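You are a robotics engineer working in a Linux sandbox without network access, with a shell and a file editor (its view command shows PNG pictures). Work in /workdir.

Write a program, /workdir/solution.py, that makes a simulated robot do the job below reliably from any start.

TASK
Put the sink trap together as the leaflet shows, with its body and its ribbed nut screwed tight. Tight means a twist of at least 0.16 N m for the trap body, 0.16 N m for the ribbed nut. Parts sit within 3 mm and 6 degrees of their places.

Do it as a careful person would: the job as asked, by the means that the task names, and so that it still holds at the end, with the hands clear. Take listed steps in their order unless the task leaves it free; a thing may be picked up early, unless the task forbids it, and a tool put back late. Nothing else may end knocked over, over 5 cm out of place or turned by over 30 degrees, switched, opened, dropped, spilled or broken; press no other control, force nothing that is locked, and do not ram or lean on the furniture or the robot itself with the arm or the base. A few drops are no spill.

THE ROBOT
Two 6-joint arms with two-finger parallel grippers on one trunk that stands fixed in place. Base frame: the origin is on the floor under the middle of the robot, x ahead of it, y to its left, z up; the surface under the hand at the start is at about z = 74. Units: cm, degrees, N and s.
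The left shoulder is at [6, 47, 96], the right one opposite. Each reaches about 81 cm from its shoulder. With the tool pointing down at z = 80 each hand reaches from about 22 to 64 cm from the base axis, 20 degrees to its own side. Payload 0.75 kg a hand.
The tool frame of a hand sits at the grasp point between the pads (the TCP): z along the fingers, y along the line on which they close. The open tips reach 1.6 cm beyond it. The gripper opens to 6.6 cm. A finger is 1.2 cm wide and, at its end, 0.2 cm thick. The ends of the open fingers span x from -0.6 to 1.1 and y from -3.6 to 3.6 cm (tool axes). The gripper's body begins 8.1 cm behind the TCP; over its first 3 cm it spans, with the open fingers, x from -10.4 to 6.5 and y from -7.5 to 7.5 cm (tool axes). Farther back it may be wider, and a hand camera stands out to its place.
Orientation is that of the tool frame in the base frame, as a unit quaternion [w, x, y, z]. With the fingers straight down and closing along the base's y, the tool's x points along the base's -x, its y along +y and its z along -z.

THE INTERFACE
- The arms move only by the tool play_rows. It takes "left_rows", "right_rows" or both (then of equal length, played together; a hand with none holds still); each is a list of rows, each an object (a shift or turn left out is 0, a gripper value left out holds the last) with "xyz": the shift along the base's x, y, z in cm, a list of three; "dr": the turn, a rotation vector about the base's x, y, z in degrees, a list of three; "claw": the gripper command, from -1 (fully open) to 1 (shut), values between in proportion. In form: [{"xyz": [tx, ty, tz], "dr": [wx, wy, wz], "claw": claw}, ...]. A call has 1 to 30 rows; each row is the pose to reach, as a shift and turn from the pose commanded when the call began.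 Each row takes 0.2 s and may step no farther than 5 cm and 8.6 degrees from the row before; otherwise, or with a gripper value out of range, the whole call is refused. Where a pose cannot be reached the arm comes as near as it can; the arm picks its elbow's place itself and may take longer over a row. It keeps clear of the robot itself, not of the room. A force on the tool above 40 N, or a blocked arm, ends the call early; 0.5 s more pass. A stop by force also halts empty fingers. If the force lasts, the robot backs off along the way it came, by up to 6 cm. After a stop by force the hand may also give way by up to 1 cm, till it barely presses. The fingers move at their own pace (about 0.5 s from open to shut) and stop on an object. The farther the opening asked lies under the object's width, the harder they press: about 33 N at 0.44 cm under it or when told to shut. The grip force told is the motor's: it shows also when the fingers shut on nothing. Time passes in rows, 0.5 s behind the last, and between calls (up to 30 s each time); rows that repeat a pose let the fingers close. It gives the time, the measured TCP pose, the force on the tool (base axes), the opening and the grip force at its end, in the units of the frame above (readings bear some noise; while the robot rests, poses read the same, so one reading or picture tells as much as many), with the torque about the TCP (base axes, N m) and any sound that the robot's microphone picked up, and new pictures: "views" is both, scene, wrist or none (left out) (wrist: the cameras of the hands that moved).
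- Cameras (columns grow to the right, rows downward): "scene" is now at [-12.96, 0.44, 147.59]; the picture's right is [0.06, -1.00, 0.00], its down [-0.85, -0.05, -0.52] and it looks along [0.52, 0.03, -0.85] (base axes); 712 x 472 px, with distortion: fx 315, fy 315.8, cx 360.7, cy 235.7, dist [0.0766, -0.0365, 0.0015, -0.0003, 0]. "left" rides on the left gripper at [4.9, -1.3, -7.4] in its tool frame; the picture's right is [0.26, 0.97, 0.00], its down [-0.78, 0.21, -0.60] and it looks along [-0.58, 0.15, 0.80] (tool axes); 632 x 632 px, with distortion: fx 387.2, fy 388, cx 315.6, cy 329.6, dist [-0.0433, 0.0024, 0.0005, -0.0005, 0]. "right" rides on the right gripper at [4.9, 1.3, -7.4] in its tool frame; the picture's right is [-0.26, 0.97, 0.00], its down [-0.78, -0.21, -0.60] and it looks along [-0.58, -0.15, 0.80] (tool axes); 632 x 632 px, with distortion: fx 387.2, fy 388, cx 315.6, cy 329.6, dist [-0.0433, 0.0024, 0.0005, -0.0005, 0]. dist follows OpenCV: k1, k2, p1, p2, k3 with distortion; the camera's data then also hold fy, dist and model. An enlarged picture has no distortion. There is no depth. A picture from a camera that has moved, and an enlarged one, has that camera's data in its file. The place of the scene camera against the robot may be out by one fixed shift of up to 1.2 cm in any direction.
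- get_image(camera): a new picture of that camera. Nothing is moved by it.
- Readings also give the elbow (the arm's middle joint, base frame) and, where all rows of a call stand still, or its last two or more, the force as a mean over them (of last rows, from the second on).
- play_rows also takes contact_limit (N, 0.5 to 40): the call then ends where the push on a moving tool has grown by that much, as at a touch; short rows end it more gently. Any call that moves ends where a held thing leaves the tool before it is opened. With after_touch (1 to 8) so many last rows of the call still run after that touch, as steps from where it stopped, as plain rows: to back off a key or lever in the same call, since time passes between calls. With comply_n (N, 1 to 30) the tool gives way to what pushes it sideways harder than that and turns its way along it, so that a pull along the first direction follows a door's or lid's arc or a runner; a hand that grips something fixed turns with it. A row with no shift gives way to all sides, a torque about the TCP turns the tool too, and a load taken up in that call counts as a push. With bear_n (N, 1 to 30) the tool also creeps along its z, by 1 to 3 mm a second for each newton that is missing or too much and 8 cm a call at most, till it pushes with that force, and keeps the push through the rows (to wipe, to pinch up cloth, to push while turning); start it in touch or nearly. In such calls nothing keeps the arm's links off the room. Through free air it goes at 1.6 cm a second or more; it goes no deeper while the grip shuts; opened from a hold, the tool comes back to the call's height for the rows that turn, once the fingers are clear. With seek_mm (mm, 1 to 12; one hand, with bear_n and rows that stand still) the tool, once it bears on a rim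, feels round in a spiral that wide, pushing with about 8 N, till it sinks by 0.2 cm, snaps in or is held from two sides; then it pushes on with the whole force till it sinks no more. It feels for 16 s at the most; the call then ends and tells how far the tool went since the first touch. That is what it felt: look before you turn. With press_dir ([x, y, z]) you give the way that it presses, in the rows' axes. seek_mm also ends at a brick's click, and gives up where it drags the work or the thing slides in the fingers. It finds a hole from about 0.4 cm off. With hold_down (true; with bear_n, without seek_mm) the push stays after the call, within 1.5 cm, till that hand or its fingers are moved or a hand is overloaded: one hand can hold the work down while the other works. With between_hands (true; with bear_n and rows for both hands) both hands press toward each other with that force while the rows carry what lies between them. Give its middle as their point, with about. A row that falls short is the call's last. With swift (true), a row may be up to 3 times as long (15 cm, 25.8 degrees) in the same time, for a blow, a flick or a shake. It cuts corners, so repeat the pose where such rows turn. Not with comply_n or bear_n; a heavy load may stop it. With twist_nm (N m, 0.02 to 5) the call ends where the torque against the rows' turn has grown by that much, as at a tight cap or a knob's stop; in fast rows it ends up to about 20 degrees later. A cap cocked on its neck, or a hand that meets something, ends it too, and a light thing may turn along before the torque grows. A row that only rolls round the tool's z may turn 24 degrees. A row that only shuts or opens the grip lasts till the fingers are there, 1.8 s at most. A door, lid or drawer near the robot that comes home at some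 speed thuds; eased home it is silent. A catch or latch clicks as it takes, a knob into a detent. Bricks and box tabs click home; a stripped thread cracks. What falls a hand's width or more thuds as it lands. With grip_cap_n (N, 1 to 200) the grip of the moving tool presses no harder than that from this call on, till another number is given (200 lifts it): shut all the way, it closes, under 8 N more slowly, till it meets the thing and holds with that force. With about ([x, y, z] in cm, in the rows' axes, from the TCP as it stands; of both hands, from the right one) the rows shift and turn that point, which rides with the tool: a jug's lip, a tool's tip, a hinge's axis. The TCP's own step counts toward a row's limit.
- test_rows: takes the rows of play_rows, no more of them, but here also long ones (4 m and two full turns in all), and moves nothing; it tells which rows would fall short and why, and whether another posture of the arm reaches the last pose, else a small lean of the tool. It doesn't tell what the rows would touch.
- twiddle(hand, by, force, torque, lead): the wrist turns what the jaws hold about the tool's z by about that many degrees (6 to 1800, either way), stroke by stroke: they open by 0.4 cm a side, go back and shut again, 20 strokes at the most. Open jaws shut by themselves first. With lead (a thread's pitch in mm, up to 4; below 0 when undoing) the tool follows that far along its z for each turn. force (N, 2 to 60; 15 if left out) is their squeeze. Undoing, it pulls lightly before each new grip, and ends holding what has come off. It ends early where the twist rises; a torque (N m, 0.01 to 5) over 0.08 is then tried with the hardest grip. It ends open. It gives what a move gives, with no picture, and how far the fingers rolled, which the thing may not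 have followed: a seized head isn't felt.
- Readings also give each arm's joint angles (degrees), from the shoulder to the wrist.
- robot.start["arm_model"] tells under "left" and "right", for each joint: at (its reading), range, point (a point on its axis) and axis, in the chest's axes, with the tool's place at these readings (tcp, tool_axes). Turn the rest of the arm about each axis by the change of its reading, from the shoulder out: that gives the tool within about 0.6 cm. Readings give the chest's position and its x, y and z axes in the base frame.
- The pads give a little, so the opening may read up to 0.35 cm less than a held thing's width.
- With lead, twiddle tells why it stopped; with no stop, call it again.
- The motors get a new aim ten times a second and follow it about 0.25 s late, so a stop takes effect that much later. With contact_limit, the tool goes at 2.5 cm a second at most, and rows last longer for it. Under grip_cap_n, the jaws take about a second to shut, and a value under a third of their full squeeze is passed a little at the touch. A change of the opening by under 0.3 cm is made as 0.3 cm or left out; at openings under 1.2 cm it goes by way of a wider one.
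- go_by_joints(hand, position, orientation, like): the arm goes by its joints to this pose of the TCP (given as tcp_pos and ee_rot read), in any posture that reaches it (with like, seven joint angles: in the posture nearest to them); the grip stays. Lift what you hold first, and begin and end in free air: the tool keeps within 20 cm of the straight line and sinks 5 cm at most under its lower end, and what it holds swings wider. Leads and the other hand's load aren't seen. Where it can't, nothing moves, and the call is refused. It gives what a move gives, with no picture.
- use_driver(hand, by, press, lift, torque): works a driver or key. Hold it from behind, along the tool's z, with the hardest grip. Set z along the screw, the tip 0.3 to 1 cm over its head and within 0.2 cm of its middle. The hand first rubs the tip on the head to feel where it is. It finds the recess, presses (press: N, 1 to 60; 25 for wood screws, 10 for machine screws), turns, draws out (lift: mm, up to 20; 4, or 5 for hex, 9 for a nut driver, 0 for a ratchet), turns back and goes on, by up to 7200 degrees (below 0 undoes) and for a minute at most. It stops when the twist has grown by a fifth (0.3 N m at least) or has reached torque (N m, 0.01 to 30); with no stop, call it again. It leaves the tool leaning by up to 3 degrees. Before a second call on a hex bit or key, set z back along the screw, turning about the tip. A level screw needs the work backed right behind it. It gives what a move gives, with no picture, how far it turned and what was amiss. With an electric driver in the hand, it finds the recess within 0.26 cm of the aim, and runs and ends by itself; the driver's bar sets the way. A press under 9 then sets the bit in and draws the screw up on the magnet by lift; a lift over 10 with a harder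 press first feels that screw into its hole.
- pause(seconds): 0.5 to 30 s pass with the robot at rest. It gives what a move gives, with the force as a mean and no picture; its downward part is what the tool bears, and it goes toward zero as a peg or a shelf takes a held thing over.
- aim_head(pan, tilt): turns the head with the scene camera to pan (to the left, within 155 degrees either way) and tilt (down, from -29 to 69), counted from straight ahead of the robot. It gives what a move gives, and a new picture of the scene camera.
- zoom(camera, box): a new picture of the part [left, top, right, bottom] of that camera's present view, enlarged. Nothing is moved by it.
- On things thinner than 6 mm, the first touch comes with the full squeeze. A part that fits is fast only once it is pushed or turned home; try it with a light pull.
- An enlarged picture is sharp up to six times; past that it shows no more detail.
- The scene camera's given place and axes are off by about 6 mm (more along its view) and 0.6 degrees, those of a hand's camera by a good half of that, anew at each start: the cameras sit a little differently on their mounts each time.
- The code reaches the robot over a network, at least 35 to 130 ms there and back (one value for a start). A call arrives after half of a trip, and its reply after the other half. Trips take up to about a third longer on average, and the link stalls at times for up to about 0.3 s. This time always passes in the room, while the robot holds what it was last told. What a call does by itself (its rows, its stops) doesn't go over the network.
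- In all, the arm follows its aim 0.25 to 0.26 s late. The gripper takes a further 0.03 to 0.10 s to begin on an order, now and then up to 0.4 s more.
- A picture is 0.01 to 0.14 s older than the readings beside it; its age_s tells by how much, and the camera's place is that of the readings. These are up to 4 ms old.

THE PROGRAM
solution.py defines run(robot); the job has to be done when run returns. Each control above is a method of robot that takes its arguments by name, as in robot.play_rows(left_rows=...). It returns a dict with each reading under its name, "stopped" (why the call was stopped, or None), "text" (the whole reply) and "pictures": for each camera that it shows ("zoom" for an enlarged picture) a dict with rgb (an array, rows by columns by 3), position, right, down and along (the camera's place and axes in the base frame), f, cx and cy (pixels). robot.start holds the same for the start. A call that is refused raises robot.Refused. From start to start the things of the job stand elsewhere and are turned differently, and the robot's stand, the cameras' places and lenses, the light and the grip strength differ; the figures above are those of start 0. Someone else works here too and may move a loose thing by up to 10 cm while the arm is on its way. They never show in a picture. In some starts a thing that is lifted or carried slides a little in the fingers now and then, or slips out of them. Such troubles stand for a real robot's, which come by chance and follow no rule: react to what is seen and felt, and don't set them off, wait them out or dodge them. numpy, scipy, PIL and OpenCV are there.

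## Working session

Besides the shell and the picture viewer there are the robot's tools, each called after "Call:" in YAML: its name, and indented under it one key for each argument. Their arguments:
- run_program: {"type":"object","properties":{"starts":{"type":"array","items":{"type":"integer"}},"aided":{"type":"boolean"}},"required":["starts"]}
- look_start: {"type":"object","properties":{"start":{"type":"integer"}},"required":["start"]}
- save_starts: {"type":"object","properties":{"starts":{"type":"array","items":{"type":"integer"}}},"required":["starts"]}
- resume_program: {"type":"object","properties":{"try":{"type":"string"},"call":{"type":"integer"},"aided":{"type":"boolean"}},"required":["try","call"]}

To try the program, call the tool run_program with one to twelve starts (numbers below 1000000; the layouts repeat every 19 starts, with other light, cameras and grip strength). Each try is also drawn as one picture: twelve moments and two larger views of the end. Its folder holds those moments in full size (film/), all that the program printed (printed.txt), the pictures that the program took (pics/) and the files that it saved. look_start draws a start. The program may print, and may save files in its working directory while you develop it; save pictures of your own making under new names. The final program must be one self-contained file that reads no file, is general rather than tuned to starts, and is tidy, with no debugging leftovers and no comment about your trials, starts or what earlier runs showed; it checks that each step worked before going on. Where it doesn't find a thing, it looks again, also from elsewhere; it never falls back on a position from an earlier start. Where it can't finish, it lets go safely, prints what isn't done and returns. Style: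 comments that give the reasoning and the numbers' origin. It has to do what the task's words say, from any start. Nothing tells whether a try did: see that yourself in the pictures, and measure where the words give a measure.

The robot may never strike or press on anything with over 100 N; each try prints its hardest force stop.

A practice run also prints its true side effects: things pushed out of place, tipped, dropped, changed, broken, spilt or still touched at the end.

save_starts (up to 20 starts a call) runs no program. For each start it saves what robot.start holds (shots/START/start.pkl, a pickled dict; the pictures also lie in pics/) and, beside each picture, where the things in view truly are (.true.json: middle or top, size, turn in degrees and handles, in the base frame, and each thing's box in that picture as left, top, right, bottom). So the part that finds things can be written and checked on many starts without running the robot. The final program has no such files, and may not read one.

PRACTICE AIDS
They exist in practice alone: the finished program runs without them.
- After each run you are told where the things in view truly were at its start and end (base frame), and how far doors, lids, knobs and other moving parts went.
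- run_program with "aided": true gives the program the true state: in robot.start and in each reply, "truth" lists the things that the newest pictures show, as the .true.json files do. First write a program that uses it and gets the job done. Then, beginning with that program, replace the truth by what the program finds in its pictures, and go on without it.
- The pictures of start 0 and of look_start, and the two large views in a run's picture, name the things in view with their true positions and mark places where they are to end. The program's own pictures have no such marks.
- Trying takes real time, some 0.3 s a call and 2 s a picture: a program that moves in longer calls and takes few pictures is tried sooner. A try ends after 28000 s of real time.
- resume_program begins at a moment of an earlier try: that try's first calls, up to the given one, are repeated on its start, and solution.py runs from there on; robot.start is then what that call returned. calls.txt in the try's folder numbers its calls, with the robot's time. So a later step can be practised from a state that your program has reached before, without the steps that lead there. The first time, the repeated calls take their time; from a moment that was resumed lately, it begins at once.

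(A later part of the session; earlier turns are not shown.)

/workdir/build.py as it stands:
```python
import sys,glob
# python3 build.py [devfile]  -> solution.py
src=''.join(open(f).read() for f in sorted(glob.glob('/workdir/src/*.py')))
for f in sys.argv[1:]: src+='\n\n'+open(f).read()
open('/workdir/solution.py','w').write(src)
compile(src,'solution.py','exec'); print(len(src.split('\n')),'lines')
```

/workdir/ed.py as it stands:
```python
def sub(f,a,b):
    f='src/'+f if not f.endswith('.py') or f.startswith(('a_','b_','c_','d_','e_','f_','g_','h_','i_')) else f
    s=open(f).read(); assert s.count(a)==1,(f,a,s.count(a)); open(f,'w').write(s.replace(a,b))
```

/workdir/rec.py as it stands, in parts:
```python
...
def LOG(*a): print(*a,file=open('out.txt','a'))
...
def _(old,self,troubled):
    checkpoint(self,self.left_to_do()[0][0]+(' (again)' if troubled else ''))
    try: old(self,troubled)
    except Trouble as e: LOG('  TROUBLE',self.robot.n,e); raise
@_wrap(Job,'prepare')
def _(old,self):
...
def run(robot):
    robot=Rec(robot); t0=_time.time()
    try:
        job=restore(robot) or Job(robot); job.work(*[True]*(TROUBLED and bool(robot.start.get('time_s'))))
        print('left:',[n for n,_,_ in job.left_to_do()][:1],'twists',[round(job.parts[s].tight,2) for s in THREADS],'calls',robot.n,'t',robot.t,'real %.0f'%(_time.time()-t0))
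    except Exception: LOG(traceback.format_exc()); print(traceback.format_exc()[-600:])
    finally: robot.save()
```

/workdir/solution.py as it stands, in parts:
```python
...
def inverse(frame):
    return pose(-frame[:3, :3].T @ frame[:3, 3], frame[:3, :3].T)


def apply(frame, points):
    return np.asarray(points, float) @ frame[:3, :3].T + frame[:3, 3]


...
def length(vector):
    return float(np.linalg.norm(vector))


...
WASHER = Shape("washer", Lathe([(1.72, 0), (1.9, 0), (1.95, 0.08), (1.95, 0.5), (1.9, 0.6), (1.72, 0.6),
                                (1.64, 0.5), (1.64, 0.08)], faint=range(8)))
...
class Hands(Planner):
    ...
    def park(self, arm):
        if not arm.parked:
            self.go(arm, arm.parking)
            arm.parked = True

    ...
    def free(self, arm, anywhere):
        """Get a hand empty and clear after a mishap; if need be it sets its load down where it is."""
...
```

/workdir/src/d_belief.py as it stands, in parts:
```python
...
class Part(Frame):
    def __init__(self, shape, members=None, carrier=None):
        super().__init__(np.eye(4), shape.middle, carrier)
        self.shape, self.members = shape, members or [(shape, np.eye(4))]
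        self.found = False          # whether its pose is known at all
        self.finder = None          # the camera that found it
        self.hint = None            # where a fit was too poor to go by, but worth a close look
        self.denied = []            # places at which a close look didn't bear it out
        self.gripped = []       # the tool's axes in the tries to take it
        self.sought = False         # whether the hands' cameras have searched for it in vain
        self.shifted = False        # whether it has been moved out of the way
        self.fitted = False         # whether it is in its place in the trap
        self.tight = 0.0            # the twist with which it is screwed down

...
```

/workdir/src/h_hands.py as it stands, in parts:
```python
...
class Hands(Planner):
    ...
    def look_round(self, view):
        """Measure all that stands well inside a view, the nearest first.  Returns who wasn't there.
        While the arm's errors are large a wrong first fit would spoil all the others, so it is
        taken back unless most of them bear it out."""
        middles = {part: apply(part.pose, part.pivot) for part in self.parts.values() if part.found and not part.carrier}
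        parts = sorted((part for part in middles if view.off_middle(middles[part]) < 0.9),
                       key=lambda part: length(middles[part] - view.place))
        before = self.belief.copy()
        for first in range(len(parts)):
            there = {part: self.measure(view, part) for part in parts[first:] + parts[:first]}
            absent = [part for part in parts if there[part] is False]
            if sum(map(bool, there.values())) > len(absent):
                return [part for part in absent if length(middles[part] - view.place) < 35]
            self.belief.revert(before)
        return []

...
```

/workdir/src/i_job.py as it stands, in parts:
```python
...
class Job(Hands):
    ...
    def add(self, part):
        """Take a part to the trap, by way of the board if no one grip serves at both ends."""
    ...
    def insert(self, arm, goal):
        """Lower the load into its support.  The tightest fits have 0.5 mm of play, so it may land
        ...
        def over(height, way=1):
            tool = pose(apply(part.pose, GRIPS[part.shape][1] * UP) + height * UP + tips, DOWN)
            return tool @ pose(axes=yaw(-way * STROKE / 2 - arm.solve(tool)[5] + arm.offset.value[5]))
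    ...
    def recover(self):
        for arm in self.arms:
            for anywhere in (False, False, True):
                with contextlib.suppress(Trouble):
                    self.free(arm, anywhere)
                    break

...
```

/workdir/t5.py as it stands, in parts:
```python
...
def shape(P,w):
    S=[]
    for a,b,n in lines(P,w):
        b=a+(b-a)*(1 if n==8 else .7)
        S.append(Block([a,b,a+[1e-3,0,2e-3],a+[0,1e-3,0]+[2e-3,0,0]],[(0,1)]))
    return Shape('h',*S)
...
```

```bash
cd /workdir && cat src/i_job.py
```

```text
# ------------------------------------------------------------------------------------------
# The job.
# ------------------------------------------------------------------------------------------
# What each part goes onto, and the heights on that at which it enters and comes to rest.
JOINTS = {BASKET: (BOWL, 5.6, 0.35), SEAL: (BOWL, 5.6, 4.2), BODY: (BOWL, 5.6, 5.5), PIPE: (BODY, 8.0, 5.8),
          WASHER: (PIPE, 8.5, 2.2), NUT: (PIPE, 6.58, 1.9), SOCKET: (PIPE, 8.5, 6.7),
          GRID: (SOCKET, 4.0, 2.42), STOPPER: (GRID, 1.8, 0.25)}
THREADS, PITCH = {BODY: 0.9, NUT: 0.9}, 0.3     # how far the screwed parts sink, and in one turn
# For each ring: the radius of the tube that it goes over, how deep its far side is hooked behind
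# that, by how much that side keeps clear on the way down, and how far it is then drawn beyond snug.
HOOKS = {SEAL: (2.5, 0.35, 0.15, 0.03), WASHER: (1.6, 0.2, 0.25, 0.17)}
# The task asks for 0.16 N m.  The roll joint's own friction adds up to 0.05 to the reading, and
# its noise is some 0.02, so a reading of 0.25 is safely tight, and 0.32 is aimed at.
TIGHT, FIRM = 0.25, 0.32
STROKE = 300        # degrees; the roll joint has 344
TRIES = 8           # for each step; setting a part down to take it anew is one of them


def seat_of(part):
    """The place on its support nearest to where a part is; a screwed one may be on its way down."""
    rest = JOINTS[part.shape][2]
    height = np.clip(part.local[2, 3], rest - THREADS.get(part.shape, 0), rest)
    return pose(height * UP, yaw(bearing(part.local[:3, 0])))


class Job(Hands):
    def support(self, part):
        return self.parts[JOINTS[part.shape][0]]

    def top(self):
        """The point on the trap's axis that is level with its highest part."""
        height = max(apply(part.pose, part.shape.height * UP)[2] for part in self.trap())
        return np.r_[self.parts[BOWL].pose[:2, 3], height]

    def cameras(self, arm):
        return [arm.camera, self.scene if arm.other.parked else arm.other.camera]

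    def prepare(self):
        for arm in self.arms:
            arm.settle()
            self.move(arm, arm.by_joints(arm.angles, arm.solve(arm.parking)))
            arm.parked = True
        self.find_board()
        self.survey()
        for arm in self.arms:
            self.calibrate(arm)
        self.find_board()       # the scene camera's error is known by now, too
        self.survey()
        # Each ring lies on two bars that run along x, 1 cm past it on either side.
        self.bars = [self.parts[ring].pose[:3, 3] + [(x * (ring.radius + 1), y * ring.radius, -0.1)
                                                     for x in np.linspace(-1, 1, 9) for y in (-0.42, 0.42)]
                     for ring in RINGS if self.parts[ring].found]
        self.prepared = True

    def stand(self, bowl):
        """The trap is built where both hands reach it and have room; the bowl is taken there."""
        self.site = bowl.pose[:3, 3]
        best = min(self.places(1.0, -4.2), key=self.site_cost)
        # Moving it is worth a small gain at first, and only a large one once it is loaded.
        if lean(bowl.pose) > 3 or self.site_cost(self.site) > self.site_cost(best) + (4 if bowl.fitted else 0.7):
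            goals = spins(pose(best))
            plan = self.plan(bowl, bowl.pose, goals, 0)
            if plan.arm or len(self.trap()) < 2:    # a loaded one that can't be taken is left where it is
                self.site, bowl.fitted = best, len(self.trap()) > 1
                return self.shift(bowl, plan if plan.arm else self.relay(bowl, goals))
        bowl.fitted = True

    def add(self, part):
        """Take a part to the trap, by way of the board if no one grip serves at both ends."""
        support, (_, entry, rest) = self.support(part), JOINTS[part.shape]
        if not self.stuck(part):
            goals = spins(upright(support.pose) @ pose((entry + 0.7 if part.shape in RINGS else rest) * UP))
            lift = self.top()[2] + 2 - goals[0][2, 3]
            if part.shape is PIPE and lean(part.pose) > 45 and part.pose[0, 2] > 0:     # its ends are alike
                part.local = part.local @ pose(PIPE.height * UP, pitch(180))
            plan = self.plan(part, part.pose, goals, lift)
            # A cost of 6 is a grip with 6 mm of room, or at the limit of a joint and rolled as well.
            relay = self.relay(part, goals, lift, plan.cost - 2) if plan.cost > 6 else Plan()
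            if relay.arm or not plan.arm:
                return self.shift(part, relay)
            arm = plan.arm
            self.pick(part, plan)
            self.go(arm, pose(lift * UP) @ plan.goal @ inverse(part.local), sinking=True)
            self.observe_from(arm.other, apply(support.pose, support.shape.height * UP))
            (self.hook if part.shape in RINGS else self.insert)(arm, plan.goal)
            self.release(arm, support)
            self.withdraw(arm)
            self.inspect(part, self.cameras(arm))
        # A seal that has stuck on the thread may look like one that is down, so it is always pushed.
        if self.stuck(part) and (part.shape is SEAL or not part.fitted):
            self.coax(part)
        if not part.fitted:
            raise Trouble(f"the {part.shape.name} isn't in its place")

    def stuck(self, part):
        """Is this a ring that is nearly round its tube?  One that hangs beside it is taken up again."""
        middle = apply(part.local, part.shape.middle)
        return (part.shape in RINGS and part.carrier and lean(part.local) < 25
                and length(middle[:2]) < 0.55 and middle[2] < JOINTS[part.shape][1] + 0.45)

    def sight_support(self, views, support, shares=(1, 5)):
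        """The trap is loose on the board and its upper parts have play, so a touch shifts them."""
        bowl = self.parts[BOWL]
        for share in shares:
            self.belief.loosen(bowl, [0.07 * share, 0.07 * share, 0, 0, 0, 0])
            if self.sight(views, support, [[0.01, 0.01, 0.01, 0.4 * share, 0.4 * share, 0]], support.local[:3, 3]):
                return True
        return False

    def aim(self, arm, shares=(1, 5)):
        """Measure the load against the mouth of its support, with both hands' cameras."""
        part, support = arm.load, self.support(arm.load)
        points = apply(support.pose, support.shape.skin)
        views = self.watch(arm, self.cameras(arm), corners(points[points[:, 2] > points[:, 2].max() - 6], 0.5))
        if not views or not self.sight_support(views, support, shares):
            raise Trouble(f"the {part.shape.name} isn't seen over the {support.shape.name}")

    def insert(self, arm, goal):
        """Lower the load into its support.  The tightest fits have 0.5 mm of play, so it may land
        on the rim; then it goes up and tries again, later on a little off the measured axis."""
        part, support, (_, entry, rest) = arm.load, self.support(arm.load), JOINTS[arm.load.shape]

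        def mark(height):
            return apply(support.pose, height * UP) + aside

        def sink(height, **options):
            return arm.glide(mark(height), part.local[:3, 3], **options)
        self.aim(arm)
        for aside in [0, 0, *(0.07 * heading(angle) for angle in range(0, 1000, 144))]:
            axes = turn(swing(goal[:3, 2], support.pose[:3, 2])) @ goal[:3, :3]
            self.move(arm, arm.run_up(pose(mark(entry + 1.3), axes) @ inverse(part.local)), sinking=True)
            sink(entry + 0.25)
            self.aim(arm)
            depth = max(entry - 0.6, rest)
            sink(depth)
            if part.pose[2, 3] < mark(depth)[2] + 0.25:
                # It is only let down, not pressed: the loose trap would rock.
                return sink(rest + 0.1, within=0.1)
        raise Trouble(f"the {part.shape.name} doesn't go in")

    def hook_pose(self, arm, goal):
        """The tool's pose in which a ring is tilted by 8 mm across, its far side down behind the
        tube.  Also that side's inner edge in the tool frame, the way from it to the fingers (which
        is across the arm), and the tilt as a rotation vector."""
        ring, (tube, depth, _, _) = arm.load, HOOKS[arm.load.shape]
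        rim = apply(self.support(ring).pose, JOINTS[ring.shape][1] * UP)
        pinched = unit(apply(inverse(ring.local), PINCH) * [1, 1, 0])
        way = np.cross(UP, heading(bearing(rim - arm.shoulder)))
        way *= np.sign(way @ goal[:3, :3] @ pinched)
        tilt = np.degrees(0.4 / tube) * np.cross(way, UP)
        tool = pose(axes=turn(tilt) @ yaw(bearing(way) - bearing(pinched))) @ inverse(ring.local)
        edge = apply(ring.local, -ring.shape.solids[0].start[:, 0].min() * pinched)
        return pose(rim - tube * way - depth * UP - apply(tool, edge)) @ tool, edge, way, tilt

    def hook(self, arm, goal):
        """A ring has 0.5 mm of play, and a finger inside it.  Its far side is hooked behind the tube
        and drawn snug, which centres it.  Only if it is then seen round the tube is it let go.  That
        finger has to stay over the rim: caught between ring and tube, it would lift the ring off."""
        ring, support, entry = arm.load, self.support(arm.load), JOINTS[arm.load.shape][1]
        _, _, loose, snug = HOOKS[ring.shape]
        for _ in range(4):
            for height in (2.5, 1.3):
                self.aim(arm)
                tool, edge, way, tilt = self.hook_pose(arm, goal)
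                hover = pose(height * UP - loose * way) @ tool
                self.move(arm, arm.straight(arm.pose, hover)[:-1] + arm.run_up(hover), sinking=True)
            arm.glide(apply(tool, edge) - loose * way, edge, within=0.05)
            arm.sidestep(apply(tool, edge) + snug * way, edge)
            tips = skin(fingers_at(arm.width), np.eye(4))
            if ring.shape is SEAL:
                arm.settle()        # or the tool would creep another 2 mm down before it has let go
            else:
                # Small and tall, the washer would jam at this tilt, so it is rocked nearly level,
                # with the fingertips down on the rim.  Its far side is to stay 3.5 mm down.
                free = apply(inverse(ring.local), tips)[:, 2].min()
                vector = (np.clip(0.35 - free, 0.05, 0.4) / 0.8 - 1) * tilt
                level = about(apply(arm.pose, edge), vector) @ arm.pose
                arm.rock(edge, vector, apply(level, tips)[:, 2].min() - apply(support.pose, entry * UP)[2])
            self.aim(arm, shares=(5,))
            over = inverse(support.pose) @ ring.pose
            if (length(over[:2, 3]) < 0.2 and apply(over, ring.shape.skin)[:, 2].min() < entry - 0.12
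                    and (ring.shape is WASHER or apply(inverse(support.pose) @ arm.pose, tips)[:, 2].min() > entry + 0.1)):
                return
            self.withdraw(arm, 2.5)
        raise Trouble(f"the {ring.shape.name} doesn't go over the {support.shape.name}")

    def coax(self, ring):
        """Bring down a ring that has stuck at a slant: the fingertips slide down both sides of the
        tube, one of them onto the ring's high side."""
        support, (_, entry, rest) = self.support(ring), JOINTS[ring.shape]
        width, low = 2 * HOOKS[ring.shape][0] + 0.2, heading(bearing(ring.pose[:3, 2]))
        tips = apply(support.pose, (rest + ring.shape.height + 0.45) * UP)
        tools = [pose(tips - axes @ PINCH, axes) for slant in (10, 20, 30) for side in range(0, 360, 15)
                 for axes in [yaw(side) @ pitch(-slant) @ DOWN]]
        choices = [(min(lean(ring.local) / 3, 3) * (1 - abs(tool[:3, 1] @ low)) + 2 * (1 + tool[2, 2]), tool, (), tool)
                   for tool in tools]
        under = [part for part in self.trap() if part is not ring]
        _, tool, arm = min(((*Room(self, arm, under, [ring]).best(choices, width, entry - rest + 1), arm)
                            for arm in self.arms), key=lambda choice: choice[0])
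        if tool is None:
            raise Trouble(f"there is no way to push the {ring.shape.name} down")

        def sink(height, aside):
            """The lowest corner of the fingertips is 0.45 cm under their middle."""
            self.go(arm, pose(apply(support.pose, (entry + 2.5) * UP) + aside - tips) @ tool, sinking=True)
            self.sight_support([self.picture(camera, corners(skin(ring.members, ring.pose), 3))
                                for camera in self.cameras(arm)], support)
            arm.glide(apply(support.pose, (entry + 0.6) * UP) + aside, PINCH)
            arm.glide(apply(support.pose, (height + 0.45) * UP) + aside, PINCH, within=0.06)
        if arm.other.parked:
            self.observe_from(arm.other, tips)
        if ring.shape is SEAL and length(ring.local[:2, 3]) > 0.15:
            # Its high side lies on the rim; it comes off that once the low side is flush with the bowl.
            arm.open_to(WIDEST)
            sink(rest - 0.4, 0.2 * low)
            arm.open_to(2 * BOWL.radius - 0.15)
            arm.open_to(WIDEST)
            self.withdraw(arm, 4)
        arm.open_to(width)
        sink(rest + ring.shape.height, 0.04 * low)
        arm.open_to(width + 1.2)
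        self.withdraw(arm, entry - rest + 1.5)
        self.inspect(ring, self.cameras(arm))

    def tinted(self, views, ring):
        """A ring's outline is much like that of what it lies against, so its colour has to tell: for
        each view, the share of its core line that looks more like the ring than like its support."""
        support, shares = self.support(ring), []
        expected = np.subtract(TINTS[ring.shape], TINTS[support.shape])
        core = apply(ring.pose, [WALLS[ring.shape] * heading(angle) + ring.shape.middle for angle in range(0, 360, 8)])
        for view in views:
            first, *others = self.in_the_way(view.camera, ring)
            shown = core[first.visible(view, core, others)]
            behind = support.thing().face(view, self.in_the_way(view.camera, support))
            if len(shown) > 5 and len(behind) > 3:
                tints = view.tints(shown) - view.tint(behind)
                shares.append(np.mean(tint_misfit(tints, expected) < tint_misfit(tints, 0)))
        return shares or [0.0]

    def perch(self, views, part):
        """Measure a part that has stuck on its way in, or hangs on the rim.  Returns if it is there."""
        (_, entry, rest), seat, middle = JOINTS[part.shape], seat_of(part)[:3, :3], part.shape.middle
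        guesses = [pose(height * UP, seat) for height in np.arange(rest + 0.5, entry + 0.7, 0.5)]
        for (tilt, aside), angle, sunk in itertools.product(((14, 0.1), (26, 0.4), (42, 0.8)), range(0, 360, 30), (0, 0.6)):
            guesses.append(about(middle + entry * UP, tilt * heading(angle), aside * heading(angle - 90) - sunk * UP)
                           @ pose(entry * UP, seat))

        def colour():
            return np.mean(self.tinted(views, part)) if part.shape in RINGS else 1.0

        def promise(guess):
            part.local = guess
            slides = [slide_search(view, part.thing(), self.in_the_way(view.camera, part), 0.25) for view in views]
            return np.mean([found[0][0] if found else 0 for found in slides]) + colour()
        before, outcomes = self.belief.copy(), []
        for guess in sorted(guesses, key=promise)[-6:]:
            self.belief.revert(before)
            if self.measure_from([guess], [0.25, 0.25, 0.3, 5, 5, 10], views, part) and colour() > 0.65:
                matches = [thing.match for view in views for thing in [self.fit(view, part)] if thing]
                outcomes.append((np.mean(matches or [0]) + colour(), self.belief.copy()))
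        self.belief.revert(max(outcomes, key=lambda outcome: outcome[0])[1] if outcomes else before)
        return bool(outcomes)

    def inspect(self, part, cameras, leeway=1.0):
        """See whether a part is in its place on the trap, somewhere else on it, or not there."""
        support, (_, entry, rest) = self.support(part), JOINTS[part.shape]
        if part.carrier is not support:
            part.local, part.carrier = pose(rest * UP), support
        part.local, part.found = seat_of(part), True
        region = np.r_[skin(part.members, part.pose), skin(part.members, support.pose @ pose(entry * UP)),
                       apply(support.pose, support.shape.skin)]
        views = [self.picture(camera, corners(region, 0.8)) for camera in cameras]
        self.sight_support(views, support)
        seated = (self.measure_from([part.local], [0.06, 0.06, 0.15, 1.5, 1.5, 6], views, part)
                  and (part.shape not in RINGS or min(self.tinted(views, part)) > 0.8))
        part.found = seated or self.perch(views, part)
        # The task allows 3 mm and 6 degrees; the rest is left for the measurement.
        miss = inverse(seat_of(part)) @ part.local
        part.fitted = part.found and length(miss[:3, 3]) < 0.25 * leeway and lean(miss) < 4.5 * leeway
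        if not part.found:
            self.lose(part)

    def review(self, part):
        """After a mishap: has the part got onto the trap, and are the ones before it still on?
        Those were seen in their places before, so only a plain change counts."""
        cameras = [arm.camera for arm in self.arms if self.observe_from(arm, self.top() - 3 * UP)] or [self.scene]
        for camera in cameras:
            self.look_round(self.picture(camera))
        if part.carrier or not part.found:
            self.inspect(part, cameras)
        # Whatever is still on the trap shows that the parts under it are, too.
        for other in self.trap()[:0:-1]:
            if part.carrier or other.tight:
                break
            self.inspect(other, cameras, leeway=2.5)
            part = other
        for arm in self.arms:
            self.park(arm)

    def screw(self, part):
        """Turn a part down its thread, stroke by stroke, with the tool upright on its axis."""
        arm = self.arms[np.argmin(self.reaches(part.pose[:3, 3]))]
        tips, home = PINCH * UP, JOINTS[part.shape][2] - THREADS[part.shape]

        def over(height, way=1):
            tool = pose(apply(part.pose, GRIPS[part.shape][1] * UP) + height * UP + tips, DOWN)
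            return tool @ pose(axes=yaw(-way * STROKE / 2 - arm.solve(tool)[5] + arm.offset.value[5]))
        arm.open_to(opening(part.shape))
        self.go(arm, over(3))
        self.observe_from(arm.other, apply(part.pose, part.pivot))
        twist = 0.0
        for _ in range(8):      # three turns make four strokes
            self.inspect(part, self.cameras(arm))
            if not part.fitted:
                raise Trouble(f"the {part.shape.name} isn't on its thread")
            if twist > TIGHT and part.local[2, 3] < home + 0.2:
                break
            way = -1 if twist > TIGHT else 1        # one that binds before it is down is cocked
            self.go(arm, over(2, way), sinking=True)
            arm.glide(apply(over(0, way), tips), tips)
            twist = self.stroke(arm, part, way)
            self.withdraw(arm, 2.6)
        else:
            raise Trouble(f"the {part.shape.name} doesn't get tight")
        part.tight = twist
        # At the last the whole trap turns on the board, and the outlet with it.
        body = self.parts[BODY]
        views = [self.picture(camera, corners(apply(body.pose, BODY.centre)[None], 8)) for camera in self.cameras(arm)]
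        self.measure_from([seat_of(body) @ pose(axes=yaw(angle)) for angle in range(-90, 21, 15)],
                          [0.05, 0.05, 0.05, 0.3, 0.3, 6], views, body)
        self.withdraw(arm)

    def stroke(self, arm, part, way):
        """Grip, turn once and let go.  Returns the twist if the thread came to its end, else 0.
        No hand fits under this one to hold the bowl; pressed down with 18 N, its rubber foot
        holds about 0.25 N m, and then slips, so that the thread can't be overtightened."""
        arm.open_to(0.0)
        if not fits_width(arm, part.shape):
            raise Trouble(f"the fingers didn't get the {part.shape.name}")
        start, twist = arm.read[5], 0.0
        step = way * STROKE / 5 * (ROLL + PITCH / 360 * arm.sinking(arm.angles))
        arm.send([arm.command + arm.push(18)] * 2)
        for _ in range(5):
            turned = arm.send([arm.command + step] * 2, twist_nm=0.25 if way > 0 else 0.5)
            if not turned or arm.twist > 0.2:
                twist = self.tighten(arm) if way > 0 else 0.0
                break
        arm.settle()
        arm.open_to(opening(part.shape))
        angle = arm.read[5] - start
        part.local = part.local @ pose(-angle / 360 * PITCH * UP, yaw(-angle))
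        self.belief.loosen(self.parts[BOWL], [0.2, 0.2, 0, 0, 0, 0])
        return twist

    def tighten(self, arm):
        """Press harder, but well under the stop at 40 N, and tug in steps of 6 degrees; the foot
        creeps away from smaller ones.  Returns the mean of the two highest twists read."""
        arm.settle()
        arm.send([arm.command + arm.push(24)] * 2)
        twists = [0.0, 0.0]
        while (len(twists) < 8 and np.mean(twists[-2:]) < FIRM and arm.read[5] < HIGHEST[5] - 6
               and arm.send([arm.command + 6 * ROLL])):
            twists = sorted(twists + [arm.twist])
        return float(np.mean(twists[-2:]))

    def left_to_do(self):
        """The steps that remain, in the leaflet's order, as (name, method, part)."""
        bowl = self.parts[BOWL]
        steps = [("stand the bowl", self.stand, bowl)] * (not bowl.fitted or length(bowl.pose[:3, 3] - self.site) > 3)
        for shape in PARTS[1:]:
            part = self.parts[shape]
            steps += [(f"fit the {shape.name}", self.add, part)] * (not part.fitted)
            steps += [(f"screw the {shape.name} tight", self.screw, part)] * (shape in THREADS and not part.tight)
        return steps

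    def advance(self, troubled):
        """Look at how things stand, and do the next step."""
        if not self.prepared:
            return self.prepare()
        # The trap leaned under the touches of the last step; by now it stands straight again.
        bowl = self.parts[BOWL]
        if bowl.fitted and 1 < lean(bowl.pose) < 20:
            bowl.local = resting(BOWL, upright(bowl.pose)[:3, :3], bowl.pose[:3, 3])
            self.belief.forget(bowl, [0.4, 0.4, 0.02, 0.1, 0.1, 3])
        for part in self.trap()[1:]:
            part.local = seat_of(part)
            self.belief.forget(part, [0.02, 0.02, 0.02, 0.7, 0.7, 3], part.local[:3, 3])
        self.survey()
        part = self.left_to_do()[0][2]
        if troubled and part is not bowl and bowl.found:
            self.review(part)
        for _, step, part in self.left_to_do()[:1]:
            # Even a part that isn't needed yet has to be found, or a hand might sweep it away.
            if any(other in (bowl, part) or not other.sought for other in self.missing()):
                self.comb()
            for needed in (bowl, part):
                if not needed.found:
                    raise Trouble(f"the {needed.shape.name} isn't to be found")
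            # A part that stands within 2 cm of the trap would soon be out of the hands' reach.
            for other in self.parts.values() if part is not bowl else ():
                if (other.found and not other.carrier and other not in (part, bowl) and not other.shifted
                        and gap([(BOWL, np.eye(4))], bowl.pose, skin(other.members, other.pose)) < 2):
                    other.shifted = True
                    return self.shift(other, self.relay(other))
            step(part)

    def recover(self):
        for arm in self.arms:
            for anywhere in (False, False, True):
                with contextlib.suppress(Trouble):
                    self.free(arm, anywhere)
                    break

    def work(self, troubled=False):
        tries = collections.Counter()
        while self.left_to_do() and tries[name := self.left_to_do()[0][0]] < TRIES:
            tries[name] += 1
            try:
                self.advance(troubled)
                troubled = False
            except Trouble as trouble:
                print(f"To {name}: {trouble}.")
                troubled = True
                if self.board is not None:
                    self.recover()
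        for arm in self.arms if self.board is not None else ():
            with contextlib.suppress(Trouble):
                self.park(arm)


def run(robot):
    job = Job(robot)
    job.work()
    if job.left_to_do():
        print("Not done:", ", ".join(name for name, _, _ in job.left_to_do()) + ".")
    else:
        print("The trap is together; the twists read", ", ".join(
            f"{job.parts[shape].tight:.2f} N m at the {shape.name}" for shape in THREADS) + ".")
```

```bash
cd /workdir && cat ed.py && cat > /tmp/e.py <<'EOF'
import sys; sys.path.insert(0,'/workdir')
from ed import sub
sub('src/d_belief.py','''self.gripped = []       # the tool's''','''self.gripped = []           # the tool's''')
sub('src/i_job.py','''    def recover(self):
        for arm in self.arms:
            for anywhere in (False, False, True):
                with contextlib.suppress(Trouble):
                    self.free(arm, anywhere)
                    break

    def work(self, troubled=False):
        tries = collections.Counter()
''','''    def recover(self):
        for arm in self.arms:
            for anywhere in (False, False, True):
                with contextlib.suppress(*self.mishaps):
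                    self.free(arm, anywhere)
                    break

    def work(self):
        tries, troubled = collections.Counter(), False
''')
sub('src/i_job.py','''            except Trouble as trouble:
                print(f"To {name}''','''            except self.mishaps as trouble:
                print(f"To {name}''')
sub('src/i_job.py','''            with contextlib.suppress(Trouble):
                self.park(arm)''','''            with contextlib.suppress(*self.mishaps):
                self.park(arm)''')
sub('src/i_job.py','''class Job(Hands):
    def support(self, part):''','''class Job(Hands):
    @property
    def mishaps(self):
        """What ends a step but not the job; a fit with too little to go on raises a ValueError."""
        return Trouble, self.robot.Refused, ValueError

    def support(self, part):''')
sub('rec.py','''job.work(*[True]*(TROUBLED and bool(robot.start.get('time_s'))))''','''job.work()''')
sub('rec.py','''    except Trouble as e: LOG('  TROUBLE',self.robot.n,e); raise''','''    except Trouble as e: LOG('  TROUBLE',self.robot.n,e); raise
    except Exception: LOG('  TROUBLE (bug)',traceback.format_exc()); raise''')
EOF
python3 /tmp/e.py && python3 build.py && awk 'length>120{print FILENAME":"FNR": "length}' solution.py; python3 -m pyflakes solution.py 2>&1 | head; python3 - <<'EOF'
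import ast,re
s=open('/workdir/solution.py').read(); t=ast.parse(s)
names=set()
for n in ast.walk(t):
    if isinstance(n,(ast.FunctionDef,ast.ClassDef)): names.add(n.name)
    if isinstance(n,ast.Attribute) and isinstance(n.ctx,ast.Store): names.add(n.attr)
for n in t.body:
    if isinstance(n,ast.Assign):
        for x in ast.walk(n):
            if isinstance(x,ast.Name) and isinstance(x.ctx,ast.Store): names.add(x.id)
print([n for n in names if len(re.findall(r'\b'+n+r'\b',s))<2])
# unused locals/args
for f in ast.walk(t):
    if isinstance(f,ast.FunctionDef):
        st={x.id for x in ast.walk(f) if isinstance(x,ast.Name) and isinstance(x.ctx,ast.Store)}|{a.arg for a in f.args.args}
        ld={x.id for x in ast.walk(f) if isinstance(x,ast.Name) and isinstance(x.ctx,ast.Load)}
        u=st-ld-{'_','self'}
        if u: print(f.name,u)
print([w for w in ('truth','open(','pickle','sleep','start 0','trial') if w in s])
EOF
```

```text
def sub(f,a,b):
    f='src/'+f if not f.endswith('.py') or f.startswith(('a_','b_','c_','d_','e_','f_','g_','h_','i_')) else f
    s=open(f).read(); assert s.count(a)==1,(f,a,s.count(a)); open(f,'w').write(s.replace(a,b))
2169 lines
solution.py:1538: 121
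solution.py:1912: 123
solution.py:1974: 124
python3.13: No module named pyflakes
[]
edges {'eye'}
[]
```

```bash
cd /workdir && cat > /tmp/e.py <<'EOF'
import sys; sys.path.insert(0,'/workdir')
from ed import sub
sub('src/h_hands.py','''        middles = {part: apply(part.pose, part.pivot) for part in self.parts.values() if part.found and not part.carrier}
''','''        middles = {part: apply(part.pose, part.pivot) for part in self.parts.values()
                   if part.found and not part.carrier}
''')
sub('src/i_job.py','''            over = inverse(support.pose) @ ring.pose
            if (length(over[:2, 3]) < 0.2 and apply(over, ring.shape.skin)[:, 2].min() < entry - 0.12
                    and (ring.shape is WASHER or apply(inverse(support.pose) @ arm.pose, tips)[:, 2].min() > entry + 0.1)):
''','''            over, tips = inverse(support.pose) @ ring.pose, apply(inverse(support.pose) @ arm.pose, tips)
            if (length(over[:2, 3]) < 0.2 and apply(over, ring.shape.skin)[:, 2].min() < entry - 0.12
                    and (ring.shape is WASHER or tips[:, 2].min() > entry + 0.1)):
''')
sub('src/i_job.py','''        for (tilt, aside), angle, sunk in itertools.product(((14, 0.1), (26, 0.4), (42, 0.8)), range(0, 360, 30), (0, 0.6)):
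''','''        slants = (14, 0.1), (26, 0.4), (42, 0.8)        # the steeper it hangs, the farther off the axis
        for (tilt, aside), angle, sunk in itertools.product(slants, range(0, 360, 30), (0, 0.6)):
''')
EOF
python3 /tmp/e.py && python3 build.py && awk 'length>120{print FILENAME":"FNR": "length}' solution.py; cp -r src src_bak_052; cp solution.py sol052.py
```

```text
2171 lines
```

Call:
run_program:
  starts: [100,101,102,103,104,105,106,107,108,109,110,111]

```text
start 100: the program ran to its end; ended at 1180 s after 674 calls; force stops 0; side effects: none; picture: runs/052_start100/film.png
truly, at the start (base frame, cm): dirt basket middle [39.8, -5.7, 78.2], turned 165.0 degrees; trap seal middle [34.5, 11.5, 75.8], turned -90.0 degrees; inlet pipe middle [51.8, 37.6, 79.0], turned -52.0 degrees; pipe washer middle [34.5, -18.5, 75.9], turned -90.0 degrees; waste socket middle [52.5, -14.7, 76.8], turned 33.0 degrees; waste grid middle [52.8, -33.8, 75.7], turned -158.0 degrees; waste stopper middle [37.7, -37.0, 76.4], turned -56.0 degrees; trap body middle [46.8, 9.8, 77.4], turned 162.0 degrees; ribbed nut middle [32.3, -25.6, 75.9], turned 16.0 degrees; trap bowl middle [47.0, -3.5, 77.6], turned -90.0 degrees; prep board middle [43.0, -3.5, 74.8], turned -90.0 degrees
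truly, at the end (base frame, cm): inlet pipe middle [30.3, 2.3, 89.4], turned 89.0 degrees; waste socket middle [30.4, 2.2, 93.9], turned 55.0 degrees; waste grid middle [30.3, 2.2, 95.2], turned -107.0 degrees; waste stopper middle [30.3, 2.2, 96.2], turned -153.0 degrees; trap body middle [30.8, 0.9, 83.4], turned -68.0 degrees; ribbed nut middle [30.3, 2.3, 87.3], turned 163.0 degrees
The trap is together; the twists read 0.34 N m at the body, 0.36 N m at the nut.

start 101: the program ran to its end; ended at 1307 s after 734 calls; force stops 0; side effects: none; picture: runs/052_start101/film.png
truly, at the start (base frame, cm): dirt basket middle [38.4, 33.5, 78.2], turned 126.0 degrees; trap seal middle [34.5, 16.5, 75.8], turned -90.0 degrees; inlet pipe middle [56.0, 38.6, 79.0], turned -144.0 degrees; pipe washer middle [34.5, -13.5, 75.9], turned -90.0 degrees; waste socket middle [50.5, -36.9, 76.8], turned -131.0 degrees; waste grid middle [51.5, -22.0, 75.7], turned 137.0 degrees; waste stopper middle [47.1, -5.8, 76.4], turned 10.0 degrees; trap body middle [48.4, 21.4, 77.4], turned -71.0 degrees; ribbed nut middle [38.2, -2.2, 75.9], turned -168.0 degrees; trap bowl middle [47.0, 1.5, 77.6], turned -90.0 degrees; prep board middle [43.0, 1.5, 74.8], turned -90.0 degrees; leaflet middle [72.3, 9.1, 87.3], turned -93.0 degrees
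truly, at the end (base frame, cm): trap seal middle [29.7, 7.0, 79.2], turned -144.0 degrees; inlet pipe middle [29.7, 7.0, 89.4], turned 153.0 degrees; pipe washer middle [29.6, 7.1, 87.7], turned -94.0 degrees; waste socket middle [29.7, 7.0, 93.9], turned 77.0 degrees; waste grid middle [29.8, 7.0, 95.2], turned -164.0 degrees; waste stopper middle [29.8, 7.0, 96.2], turned 39.0 degrees; trap body middle [30.7, 8.0, 83.4], turned 41.0 degrees; ribbed nut middle [29.6, 7.1, 87.3], turned 170.0 degrees; trap bowl middle [29.6, 7.1, 77.6], turned -121.0 degrees
To fit the basket: the basket isn't where it was.
To fit the washer: a pose is out of reach.
The trap is together; the twists read 0.38 N m at the body, 0.34 N m at the nut.

start 102: the program ran to its end; ended at 1380 s after 725 calls; force stops 0; side effects: none; picture: runs/052_start102/film.png
truly, at the start (base frame, cm): dirt basket middle [42.5, 31.5, 78.2], turned -172.0 degrees; trap seal middle [29.5, 16.5, 75.8], turned -90.0 degrees; inlet pipe middle [31.1, 6.2, 79.0], turned -109.0 degrees; pipe washer middle [29.5, -13.5, 75.9], turned -90.0 degrees; waste socket middle [41.6, -7.5, 76.8], turned -117.0 degrees; waste grid middle [46.1, -27.4, 75.7], turned -132.0 degrees; waste stopper middle [34.8, -24.7, 76.4], turned -126.0 degrees; trap body middle [51.2, 38.6, 77.4], turned 83.0 degrees; ribbed nut middle [30.3, -39.1, 75.9], turned 147.0 degrees; trap bowl middle [42.0, 1.5, 77.6], turned -90.0 degrees; prep board middle [38.0, 1.5, 74.8], turned -90.0 degrees; leaflet middle [66.5, -8.0, 87.3], turned -92.0 degrees
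truly, at the end (base frame, cm): trap seal middle [25.4, -5.3, 79.2], turned -164.0 degrees; inlet pipe middle [25.5, -5.3, 89.4], turned 2.0 degrees; waste socket middle [25.5, -5.3, 93.9], turned -97.0 degrees; waste grid middle [25.5, -5.3, 95.2], turned 116.0 degrees; waste stopper middle [25.5, -5.3, 96.2], turned 103.0 degrees; trap body middle [25.5, -6.7, 83.4], turned -86.0 degrees; ribbed nut middle [25.4, -5.3, 87.3], turned 32.0 degrees; trap bowl middle [25.4, -5.3, 77.6], turned 7.0 degrees
The trap is together; the twists read 0.35 N m at the body, 0.34 N m at the nut.

start 103: the program ran to its end; ended at 1414 s after 789 calls; force stops 0; side effects: none; picture: runs/052_start103/film.png
truly, at the start (base frame, cm): dirt basket middle [55.6, 32.2, 78.2], turned -7.0 degrees; trap seal middle [39.5, 6.5, 75.8], turned -90.0 degrees; inlet pipe middle [63.1, 26.5, 79.0], turned -12.0 degrees; pipe washer middle [39.5, -23.5, 75.9], turned -90.0 degrees; waste socket middle [48.3, -40.4, 76.8], turned -122.0 degrees; waste grid middle [38.1, -46.3, 75.7], turned 115.0 degrees; waste stopper middle [38.3, -29.0, 76.4], turned 114.0 degrees; trap body middle [50.8, 0.7, 77.4], turned -22.0 degrees; ribbed nut middle [37.6, -12.6, 75.9], turned -58.0 degrees; trap bowl middle [52.0, -8.5, 77.6], turned -90.0 degrees; prep board middle [48.0, -8.5, 74.8], turned -90.0 degrees
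truly, at the end (base frame, cm): trap seal middle [35.3, -4.2, 79.2], turned -6.0 degrees; inlet pipe middle [35.2, -4.3, 89.4], turned -93.0 degrees; waste socket middle [35.2, -4.2, 93.9], turned 135.0 degrees; waste grid middle [35.3, -4.2, 95.2], turned -26.0 degrees; waste stopper middle [35.3, -4.2, 96.2], turned -2.0 degrees; trap body middle [36.4, -5.2, 83.4], turned -38.0 degrees; ribbed nut middle [35.2, -4.3, 87.3], turned -107.0 degrees
To fit the seal: the seal isn't in its place.
To fit the grid: the right arm was stopped (stopped in row 15 (right hand): the held thing left the tool; the commanded pose is now the measured one).
The trap is together; the twists read 0.33 N m at the body, 0.37 N m at the nut.

start 104: the program ran to its end; ended at 1173 s after 661 calls; force stops 0; side effects: none; picture: runs/052_start104/film.png
truly, at the start (base frame, cm): dirt basket middle [48.1, 4.7, 78.2], turned -178.0 degrees; trap seal middle [34.5, 11.5, 75.8], turned -90.0 degrees; inlet pipe middle [37.4, 29.5, 79.0], turned -52.0 degrees; pipe washer middle [34.5, -18.5, 75.9], turned -90.0 degrees; waste socket middle [32.7, -36.1, 76.8], turned -147.0 degrees; waste grid middle [34.9, -7.6, 75.7], turned -120.0 degrees; waste stopper middle [57.3, -32.6, 76.4], turned -66.0 degrees; trap body middle [54.3, 29.3, 77.4], turned 180.0 degrees; ribbed nut middle [31.6, -27.5, 75.9], turned -34.0 degrees; trap bowl middle [47.0, -3.5, 77.6], turned -90.0 degrees; prep board middle [43.0, -3.5, 74.8], turned -90.0 degrees; leaflet middle [73.1, 5.5, 87.3], turned -92.0 degrees
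truly, at the end (base frame, cm): dirt basket middle [30.0, 2.9, 78.6], turned 108.0 degrees; inlet pipe middle [30.0, 2.9, 89.4], turned 125.0 degrees; waste socket middle [30.0, 2.9, 93.9], turned 104.0 degrees; waste grid middle [30.0, 2.9, 95.2], turned -117.0 degrees; waste stopper middle [30.0, 2.9, 96.2], turned -10.0 degrees; trap body middle [28.7, 2.3, 83.4], turned -157.0 degrees; ribbed nut middle [30.0, 2.9, 87.3], turned 128.0 degrees
The trap is together; the twists read 0.35 N m at the body, 0.37 N m at the nut.

start 105: the program ran to its end; ended at 1178 s after 663 calls; force stops 0; side effects: none; picture: runs/052_start105/film.png
truly, at the start (base frame, cm): dirt basket middle [58.6, 24.2, 78.2], turned -91.0 degrees; trap seal middle [34.5, 11.5, 75.8], turned -90.0 degrees; inlet pipe middle [53.3, 3.0, 79.0], turned -91.0 degrees; pipe washer middle [34.5, -18.5, 75.9], turned -90.0 degrees; waste socket middle [35.5, -41.2, 76.8], turned 149.0 degrees; waste grid middle [34.7, -29.8, 75.7], turned 110.0 degrees; waste stopper middle [49.2, -10.9, 76.4], turned -34.0 degrees; trap body middle [34.1, 25.7, 77.4], turned 136.0 degrees; ribbed nut middle [33.9, -5.3, 75.9], turned -17.0 degrees; trap bowl middle [47.0, -3.5, 77.6], turned -90.0 degrees; prep board middle [43.0, -3.5, 74.8], turned -90.0 degrees; leaflet middle [72.0, -10.3, 87.3], turned -88.0 degrees
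truly, at the end (base frame, cm): dirt basket middle [39.2, 3.8, 78.6], turned 155.0 degrees; inlet pipe middle [39.2, 3.7, 89.4], turned -142.0 degrees; waste socket middle [39.2, 3.7, 93.9], turned 43.0 degrees; waste grid middle [39.2, 3.6, 95.2], turned -20.0 degrees; waste stopper middle [39.2, 3.6, 96.2], turned -15.0 degrees; trap body middle [39.0, 2.3, 83.4], turned -97.0 degrees; ribbed nut middle [39.1, 3.7, 87.3], turned -97.0 degrees
The trap is together; the twists read 0.36 N m at the body, 0.47 N m at the nut.

start 106: the program ran to its end; ended at 1367 s after 697 calls; force stops 0; side effects: none; picture: runs/052_start106/film.png
truly, at the start (base frame, cm): dirt basket middle [30.4, 18.8, 78.2], turned 14.0 degrees; trap seal middle [29.5, 11.5, 75.8], turned -90.0 degrees; inlet pipe middle [45.9, 7.8, 79.0], turned 69.0 degrees; pipe washer middle [29.5, -18.5, 75.9], turned -90.0 degrees; waste socket middle [45.2, -11.8, 76.8], turned 132.0 degrees; waste grid middle [34.3, -1.3, 75.7], turned 8.0 degrees; waste stopper middle [41.4, -22.5, 76.4], turned -151.0 degrees; trap body middle [55.7, 30.0, 77.2], turned 23.0 degrees; ribbed nut middle [35.0, -31.3, 75.9], turned -108.0 degrees; trap bowl middle [42.0, -3.5, 77.6], turned -90.0 degrees; prep board middle [38.0, -3.5, 74.8], turned -90.0 degrees; leaflet middle [69.1, -2.8, 87.3], turned -93.0 degrees
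truly, at the end (base frame, cm): dirt basket middle [24.4, -10.8, 78.6], turned 84.0 degrees; trap seal middle [24.4, -10.7, 79.2], turned 146.0 degrees; inlet pipe middle [24.4, -10.8, 89.4], turned -23.0 degrees; pipe washer middle [24.4, -10.8, 87.7], turned 180.0 degrees; waste socket middle [24.4, -10.8, 93.9], turned 152.0 degrees; waste grid middle [24.4, -10.8, 95.2], turned -11.0 degrees; waste stopper middle [24.4, -10.8, 96.2], turned 32.0 degrees; trap body middle [23.3, -9.9, 83.4], turned 141.0 degrees; ribbed nut middle [24.4, -10.8, 87.3], turned 17.0 degrees; trap bowl middle [24.4, -10.8, 77.6], turned 12.0 degrees
To fit the basket: the basket isn't where it was.
The trap is together; the twists read 0.36 N m at the body, 0.41 N m at the nut.

start 107: the program ran to its end; ended at 1217 s after 664 calls; force stops 0; side effects: none; picture: runs/052_start107/film.png
truly, at the start (base frame, cm): dirt basket middle [57.5, 32.8, 78.2], turned 48.0 degrees; trap seal middle [34.5, 16.5, 75.8], turned -90.0 degrees; inlet pipe middle [54.4, 11.7, 79.0], turned 135.0 degrees; pipe washer middle [34.5, -13.5, 75.9], turned -90.0 degrees; waste socket middle [48.8, -8.8, 76.8], turned 100.0 degrees; waste grid middle [43.2, -40.6, 75.7], turned -14.0 degrees; waste stopper middle [35.7, -20.7, 76.4], turned 91.0 degrees; trap body middle [45.4, 23.2, 77.4], turned 86.0 degrees; ribbed nut middle [48.0, -31.0, 75.9], turned 5.0 degrees; trap bowl middle [47.0, 1.5, 77.6], turned -90.0 degrees; prep board middle [43.0, 1.5, 74.8], turned -90.0 degrees; leaflet middle [74.2, 5.0, 87.3], turned -86.0 degrees
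truly, at the end (base frame, cm): inlet pipe middle [30.0, -2.4, 89.4], turned 86.0 degrees; pipe washer middle [30.0, -2.4, 87.7], turned -95.0 degrees; waste socket middle [30.0, -2.4, 93.9], turned 121.0 degrees; waste grid middle [30.0, -2.3, 95.2], turned -170.0 degrees; waste stopper middle [30.0, -2.4, 96.2], turned -111.0 degrees; trap body middle [28.9, -3.3, 83.4], turned -141.0 degrees; ribbed nut middle [30.0, -2.4, 87.3], turned -178.0 degrees
The trap is together; the twists read 0.36 N m at the body, 0.33 N m at the nut.

start 108: the program ran to its end; ended at 1189 s after 670 calls; force stops 0; side effects: none; picture: runs/052_start108/film.png
truly, at the start (base frame, cm): dirt basket middle [44.4, 20.1, 78.2], turned 1.0 degrees; trap seal middle [34.5, 11.5, 75.8], turned -90.0 degrees; inlet pipe middle [51.9, 5.1, 79.0], turned 87.0 degrees; pipe washer middle [34.5, -18.5, 75.9], turned -90.0 degrees; waste socket middle [38.2, -28.2, 76.8], turned 23.0 degrees; waste grid middle [45.7, -37.4, 75.7], turned 106.0 degrees; waste stopper middle [55.9, -29.8, 76.4], turned -95.0 degrees; trap body middle [48.1, 29.6, 77.4], turned 66.0 degrees; ribbed nut middle [38.8, -8.7, 75.9], turned 110.0 degrees; trap bowl middle [47.0, -3.5, 77.6], turned -90.0 degrees; prep board middle [43.0, -3.5, 74.8], turned -90.0 degrees
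truly, at the end (base frame, cm): dirt basket middle [30.6, -1.8, 78.6], turned 80.0 degrees; inlet pipe middle [30.6, -1.8, 89.4], turned 43.0 degrees; waste socket middle [30.6, -1.7, 93.9], turned -157.0 degrees; waste grid middle [30.5, -1.7, 95.2], turned -62.0 degrees; waste stopper middle [30.5, -1.8, 96.2], turned -64.0 degrees; trap body middle [29.3, -2.5, 83.4], turned -149.0 degrees; ribbed nut middle [30.6, -1.8, 87.3], turned -24.0 degrees
The trap is together; the twists read 0.39 N m at the body, 0.32 N m at the nut.

start 109: the program ran to its end; ended at 1208 s after 672 calls; force stops 0; side effects: none; picture: runs/052_start109/film.png
truly, at the start (base frame, cm): dirt basket middle [40.5, 35.4, 78.2], turned 158.0 degrees; trap seal middle [29.5, 16.5, 75.8], turned -90.0 degrees; inlet pipe middle [42.3, 9.0, 79.0], turned 36.0 degrees; pipe washer middle [29.5, -13.5, 75.9], turned -90.0 degrees; waste socket middle [49.8, -2.9, 76.8], turned 9.0 degrees; waste grid middle [50.9, 8.2, 75.7], turned -179.0 degrees; waste stopper middle [32.7, -40.0, 76.4], turned 39.0 degrees; trap body middle [38.7, 22.7, 77.4], turned -139.0 degrees; ribbed nut middle [38.7, -16.5, 75.9], turned 70.0 degrees; trap bowl middle [42.0, 1.5, 77.6], turned -90.0 degrees; prep board middle [38.0, 1.5, 74.8], turned -90.0 degrees; leaflet middle [67.2, -0.2, 87.3], turned -94.0 degrees
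truly, at the end (base frame, cm): dirt basket middle [24.6, -5.7, 78.6], turned 180.0 degrees; inlet pipe middle [24.6, -5.7, 89.4], turned -59.0 degrees; waste socket middle [24.6, -5.7, 93.9], turned 28.0 degrees; waste grid middle [24.6, -5.7, 95.2], turned 153.0 degrees; waste stopper middle [24.7, -5.7, 96.2], turned -137.0 degrees; trap body middle [23.7, -4.5, 83.4], turned 126.0 degrees; ribbed nut middle [24.5, -5.7, 87.3], turned -99.0 degrees; trap bowl middle [24.5, -5.7, 77.6], turned -69.0 degrees
The trap is together; the twists read 0.49 N m at the body, 0.35 N m at the nut.

start 110: the program ran to its end; ended at 1233 s after 676 calls; force stops 0; side effects: none; picture: runs/052_start110/film.png
truly, at the start (base frame, cm): dirt basket middle [31.0, 16.2, 78.2], turned -174.0 degrees; trap seal middle [34.5, 6.5, 75.8], turned -90.0 degrees; inlet pipe middle [57.2, 26.0, 79.0], turned -11.0 degrees; pipe washer middle [34.5, -23.5, 75.9], turned -90.0 degrees; waste socket middle [54.7, -19.9, 76.8], turned -40.0 degrees; waste grid middle [46.0, -31.7, 75.7], turned 103.0 degrees; waste stopper middle [41.5, -23.2, 76.4], turned 154.0 degrees; trap body middle [53.8, 14.1, 77.4], turned -36.0 degrees; ribbed nut middle [54.2, -6.2, 75.9], turned 15.0 degrees; trap bowl middle [47.0, -8.5, 77.6], turned -90.0 degrees; prep board middle [43.0, -8.5, 74.8], turned -90.0 degrees; leaflet middle [71.3, -3.4, 87.3], turned -89.0 degrees
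truly, at the end (base frame, cm): inlet pipe middle [30.2, -5.9, 89.4], turned -91.0 degrees; waste socket middle [30.1, -5.9, 93.9], turned -2.0 degrees; waste grid middle [30.2, -6.0, 95.2], turned -9.0 degrees; waste stopper middle [30.2, -6.0, 96.2], turned 26.0 degrees; trap body middle [30.5, -7.3, 83.4], turned -75.0 degrees; ribbed nut middle [30.2, -6.0, 87.3], turned -31.0 degrees; trap bowl middle [30.2, -6.0, 77.6], turned -52.0 degrees; sugar pot middle [45.5, 66.7, 76.6], turned -125.0 degrees
The trap is together; the twists read 0.43 N m at the body, 0.39 N m at the nut.

start 111: the program ran to its end; ended at 1268 s after 683 calls; force stops 0; side effects: none; picture: runs/052_start111/film.png
truly, at the start (base frame, cm): dirt basket middle [45.6, 31.3, 78.2], turned 41.0 degrees; trap seal middle [44.5, 16.5, 75.8], turned -90.0 degrees; inlet pipe middle [67.5, 34.6, 79.0], turned 130.0 degrees; pipe washer middle [44.5, -13.5, 75.9], turned -90.0 degrees; waste socket middle [44.9, -31.9, 76.8], turned 170.0 degrees; waste grid middle [62.1, -11.5, 75.7], turned -23.0 degrees; waste stopper middle [51.6, -19.5, 76.4], turned 52.0 degrees; trap body middle [56.5, 21.8, 77.4], turned 16.0 degrees; ribbed nut middle [43.7, -3.2, 75.9], turned 165.0 degrees; prep board middle [53.0, 1.5, 74.8], turned -90.0 degrees; trap bowl middle [57.0, 1.5, 77.6], turned -90.0 degrees
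truly, at the end (base frame, cm): dirt basket middle [39.1, 7.3, 78.6], turned 105.0 degrees; trap seal middle [39.1, 7.2, 79.2], turned 136.0 degrees; inlet pipe middle [39.1, 7.3, 89.4], turned 34.0 degrees; waste socket middle [39.1, 7.2, 93.9], turned 61.0 degrees; waste grid middle [39.1, 7.2, 95.2], turned 0.0 degrees; waste stopper middle [39.1, 7.2, 96.2], turned 78.0 degrees; trap body middle [39.8, 6.0, 83.4], turned -64.0 degrees; ribbed nut middle [39.2, 7.3, 87.3], turned 117.0 degrees; trap bowl middle [39.2, 7.3, 77.6], turned -135.0 degrees
The trap is together; the twists read 0.42 N m at the body, 0.33 N m at the nut.
```

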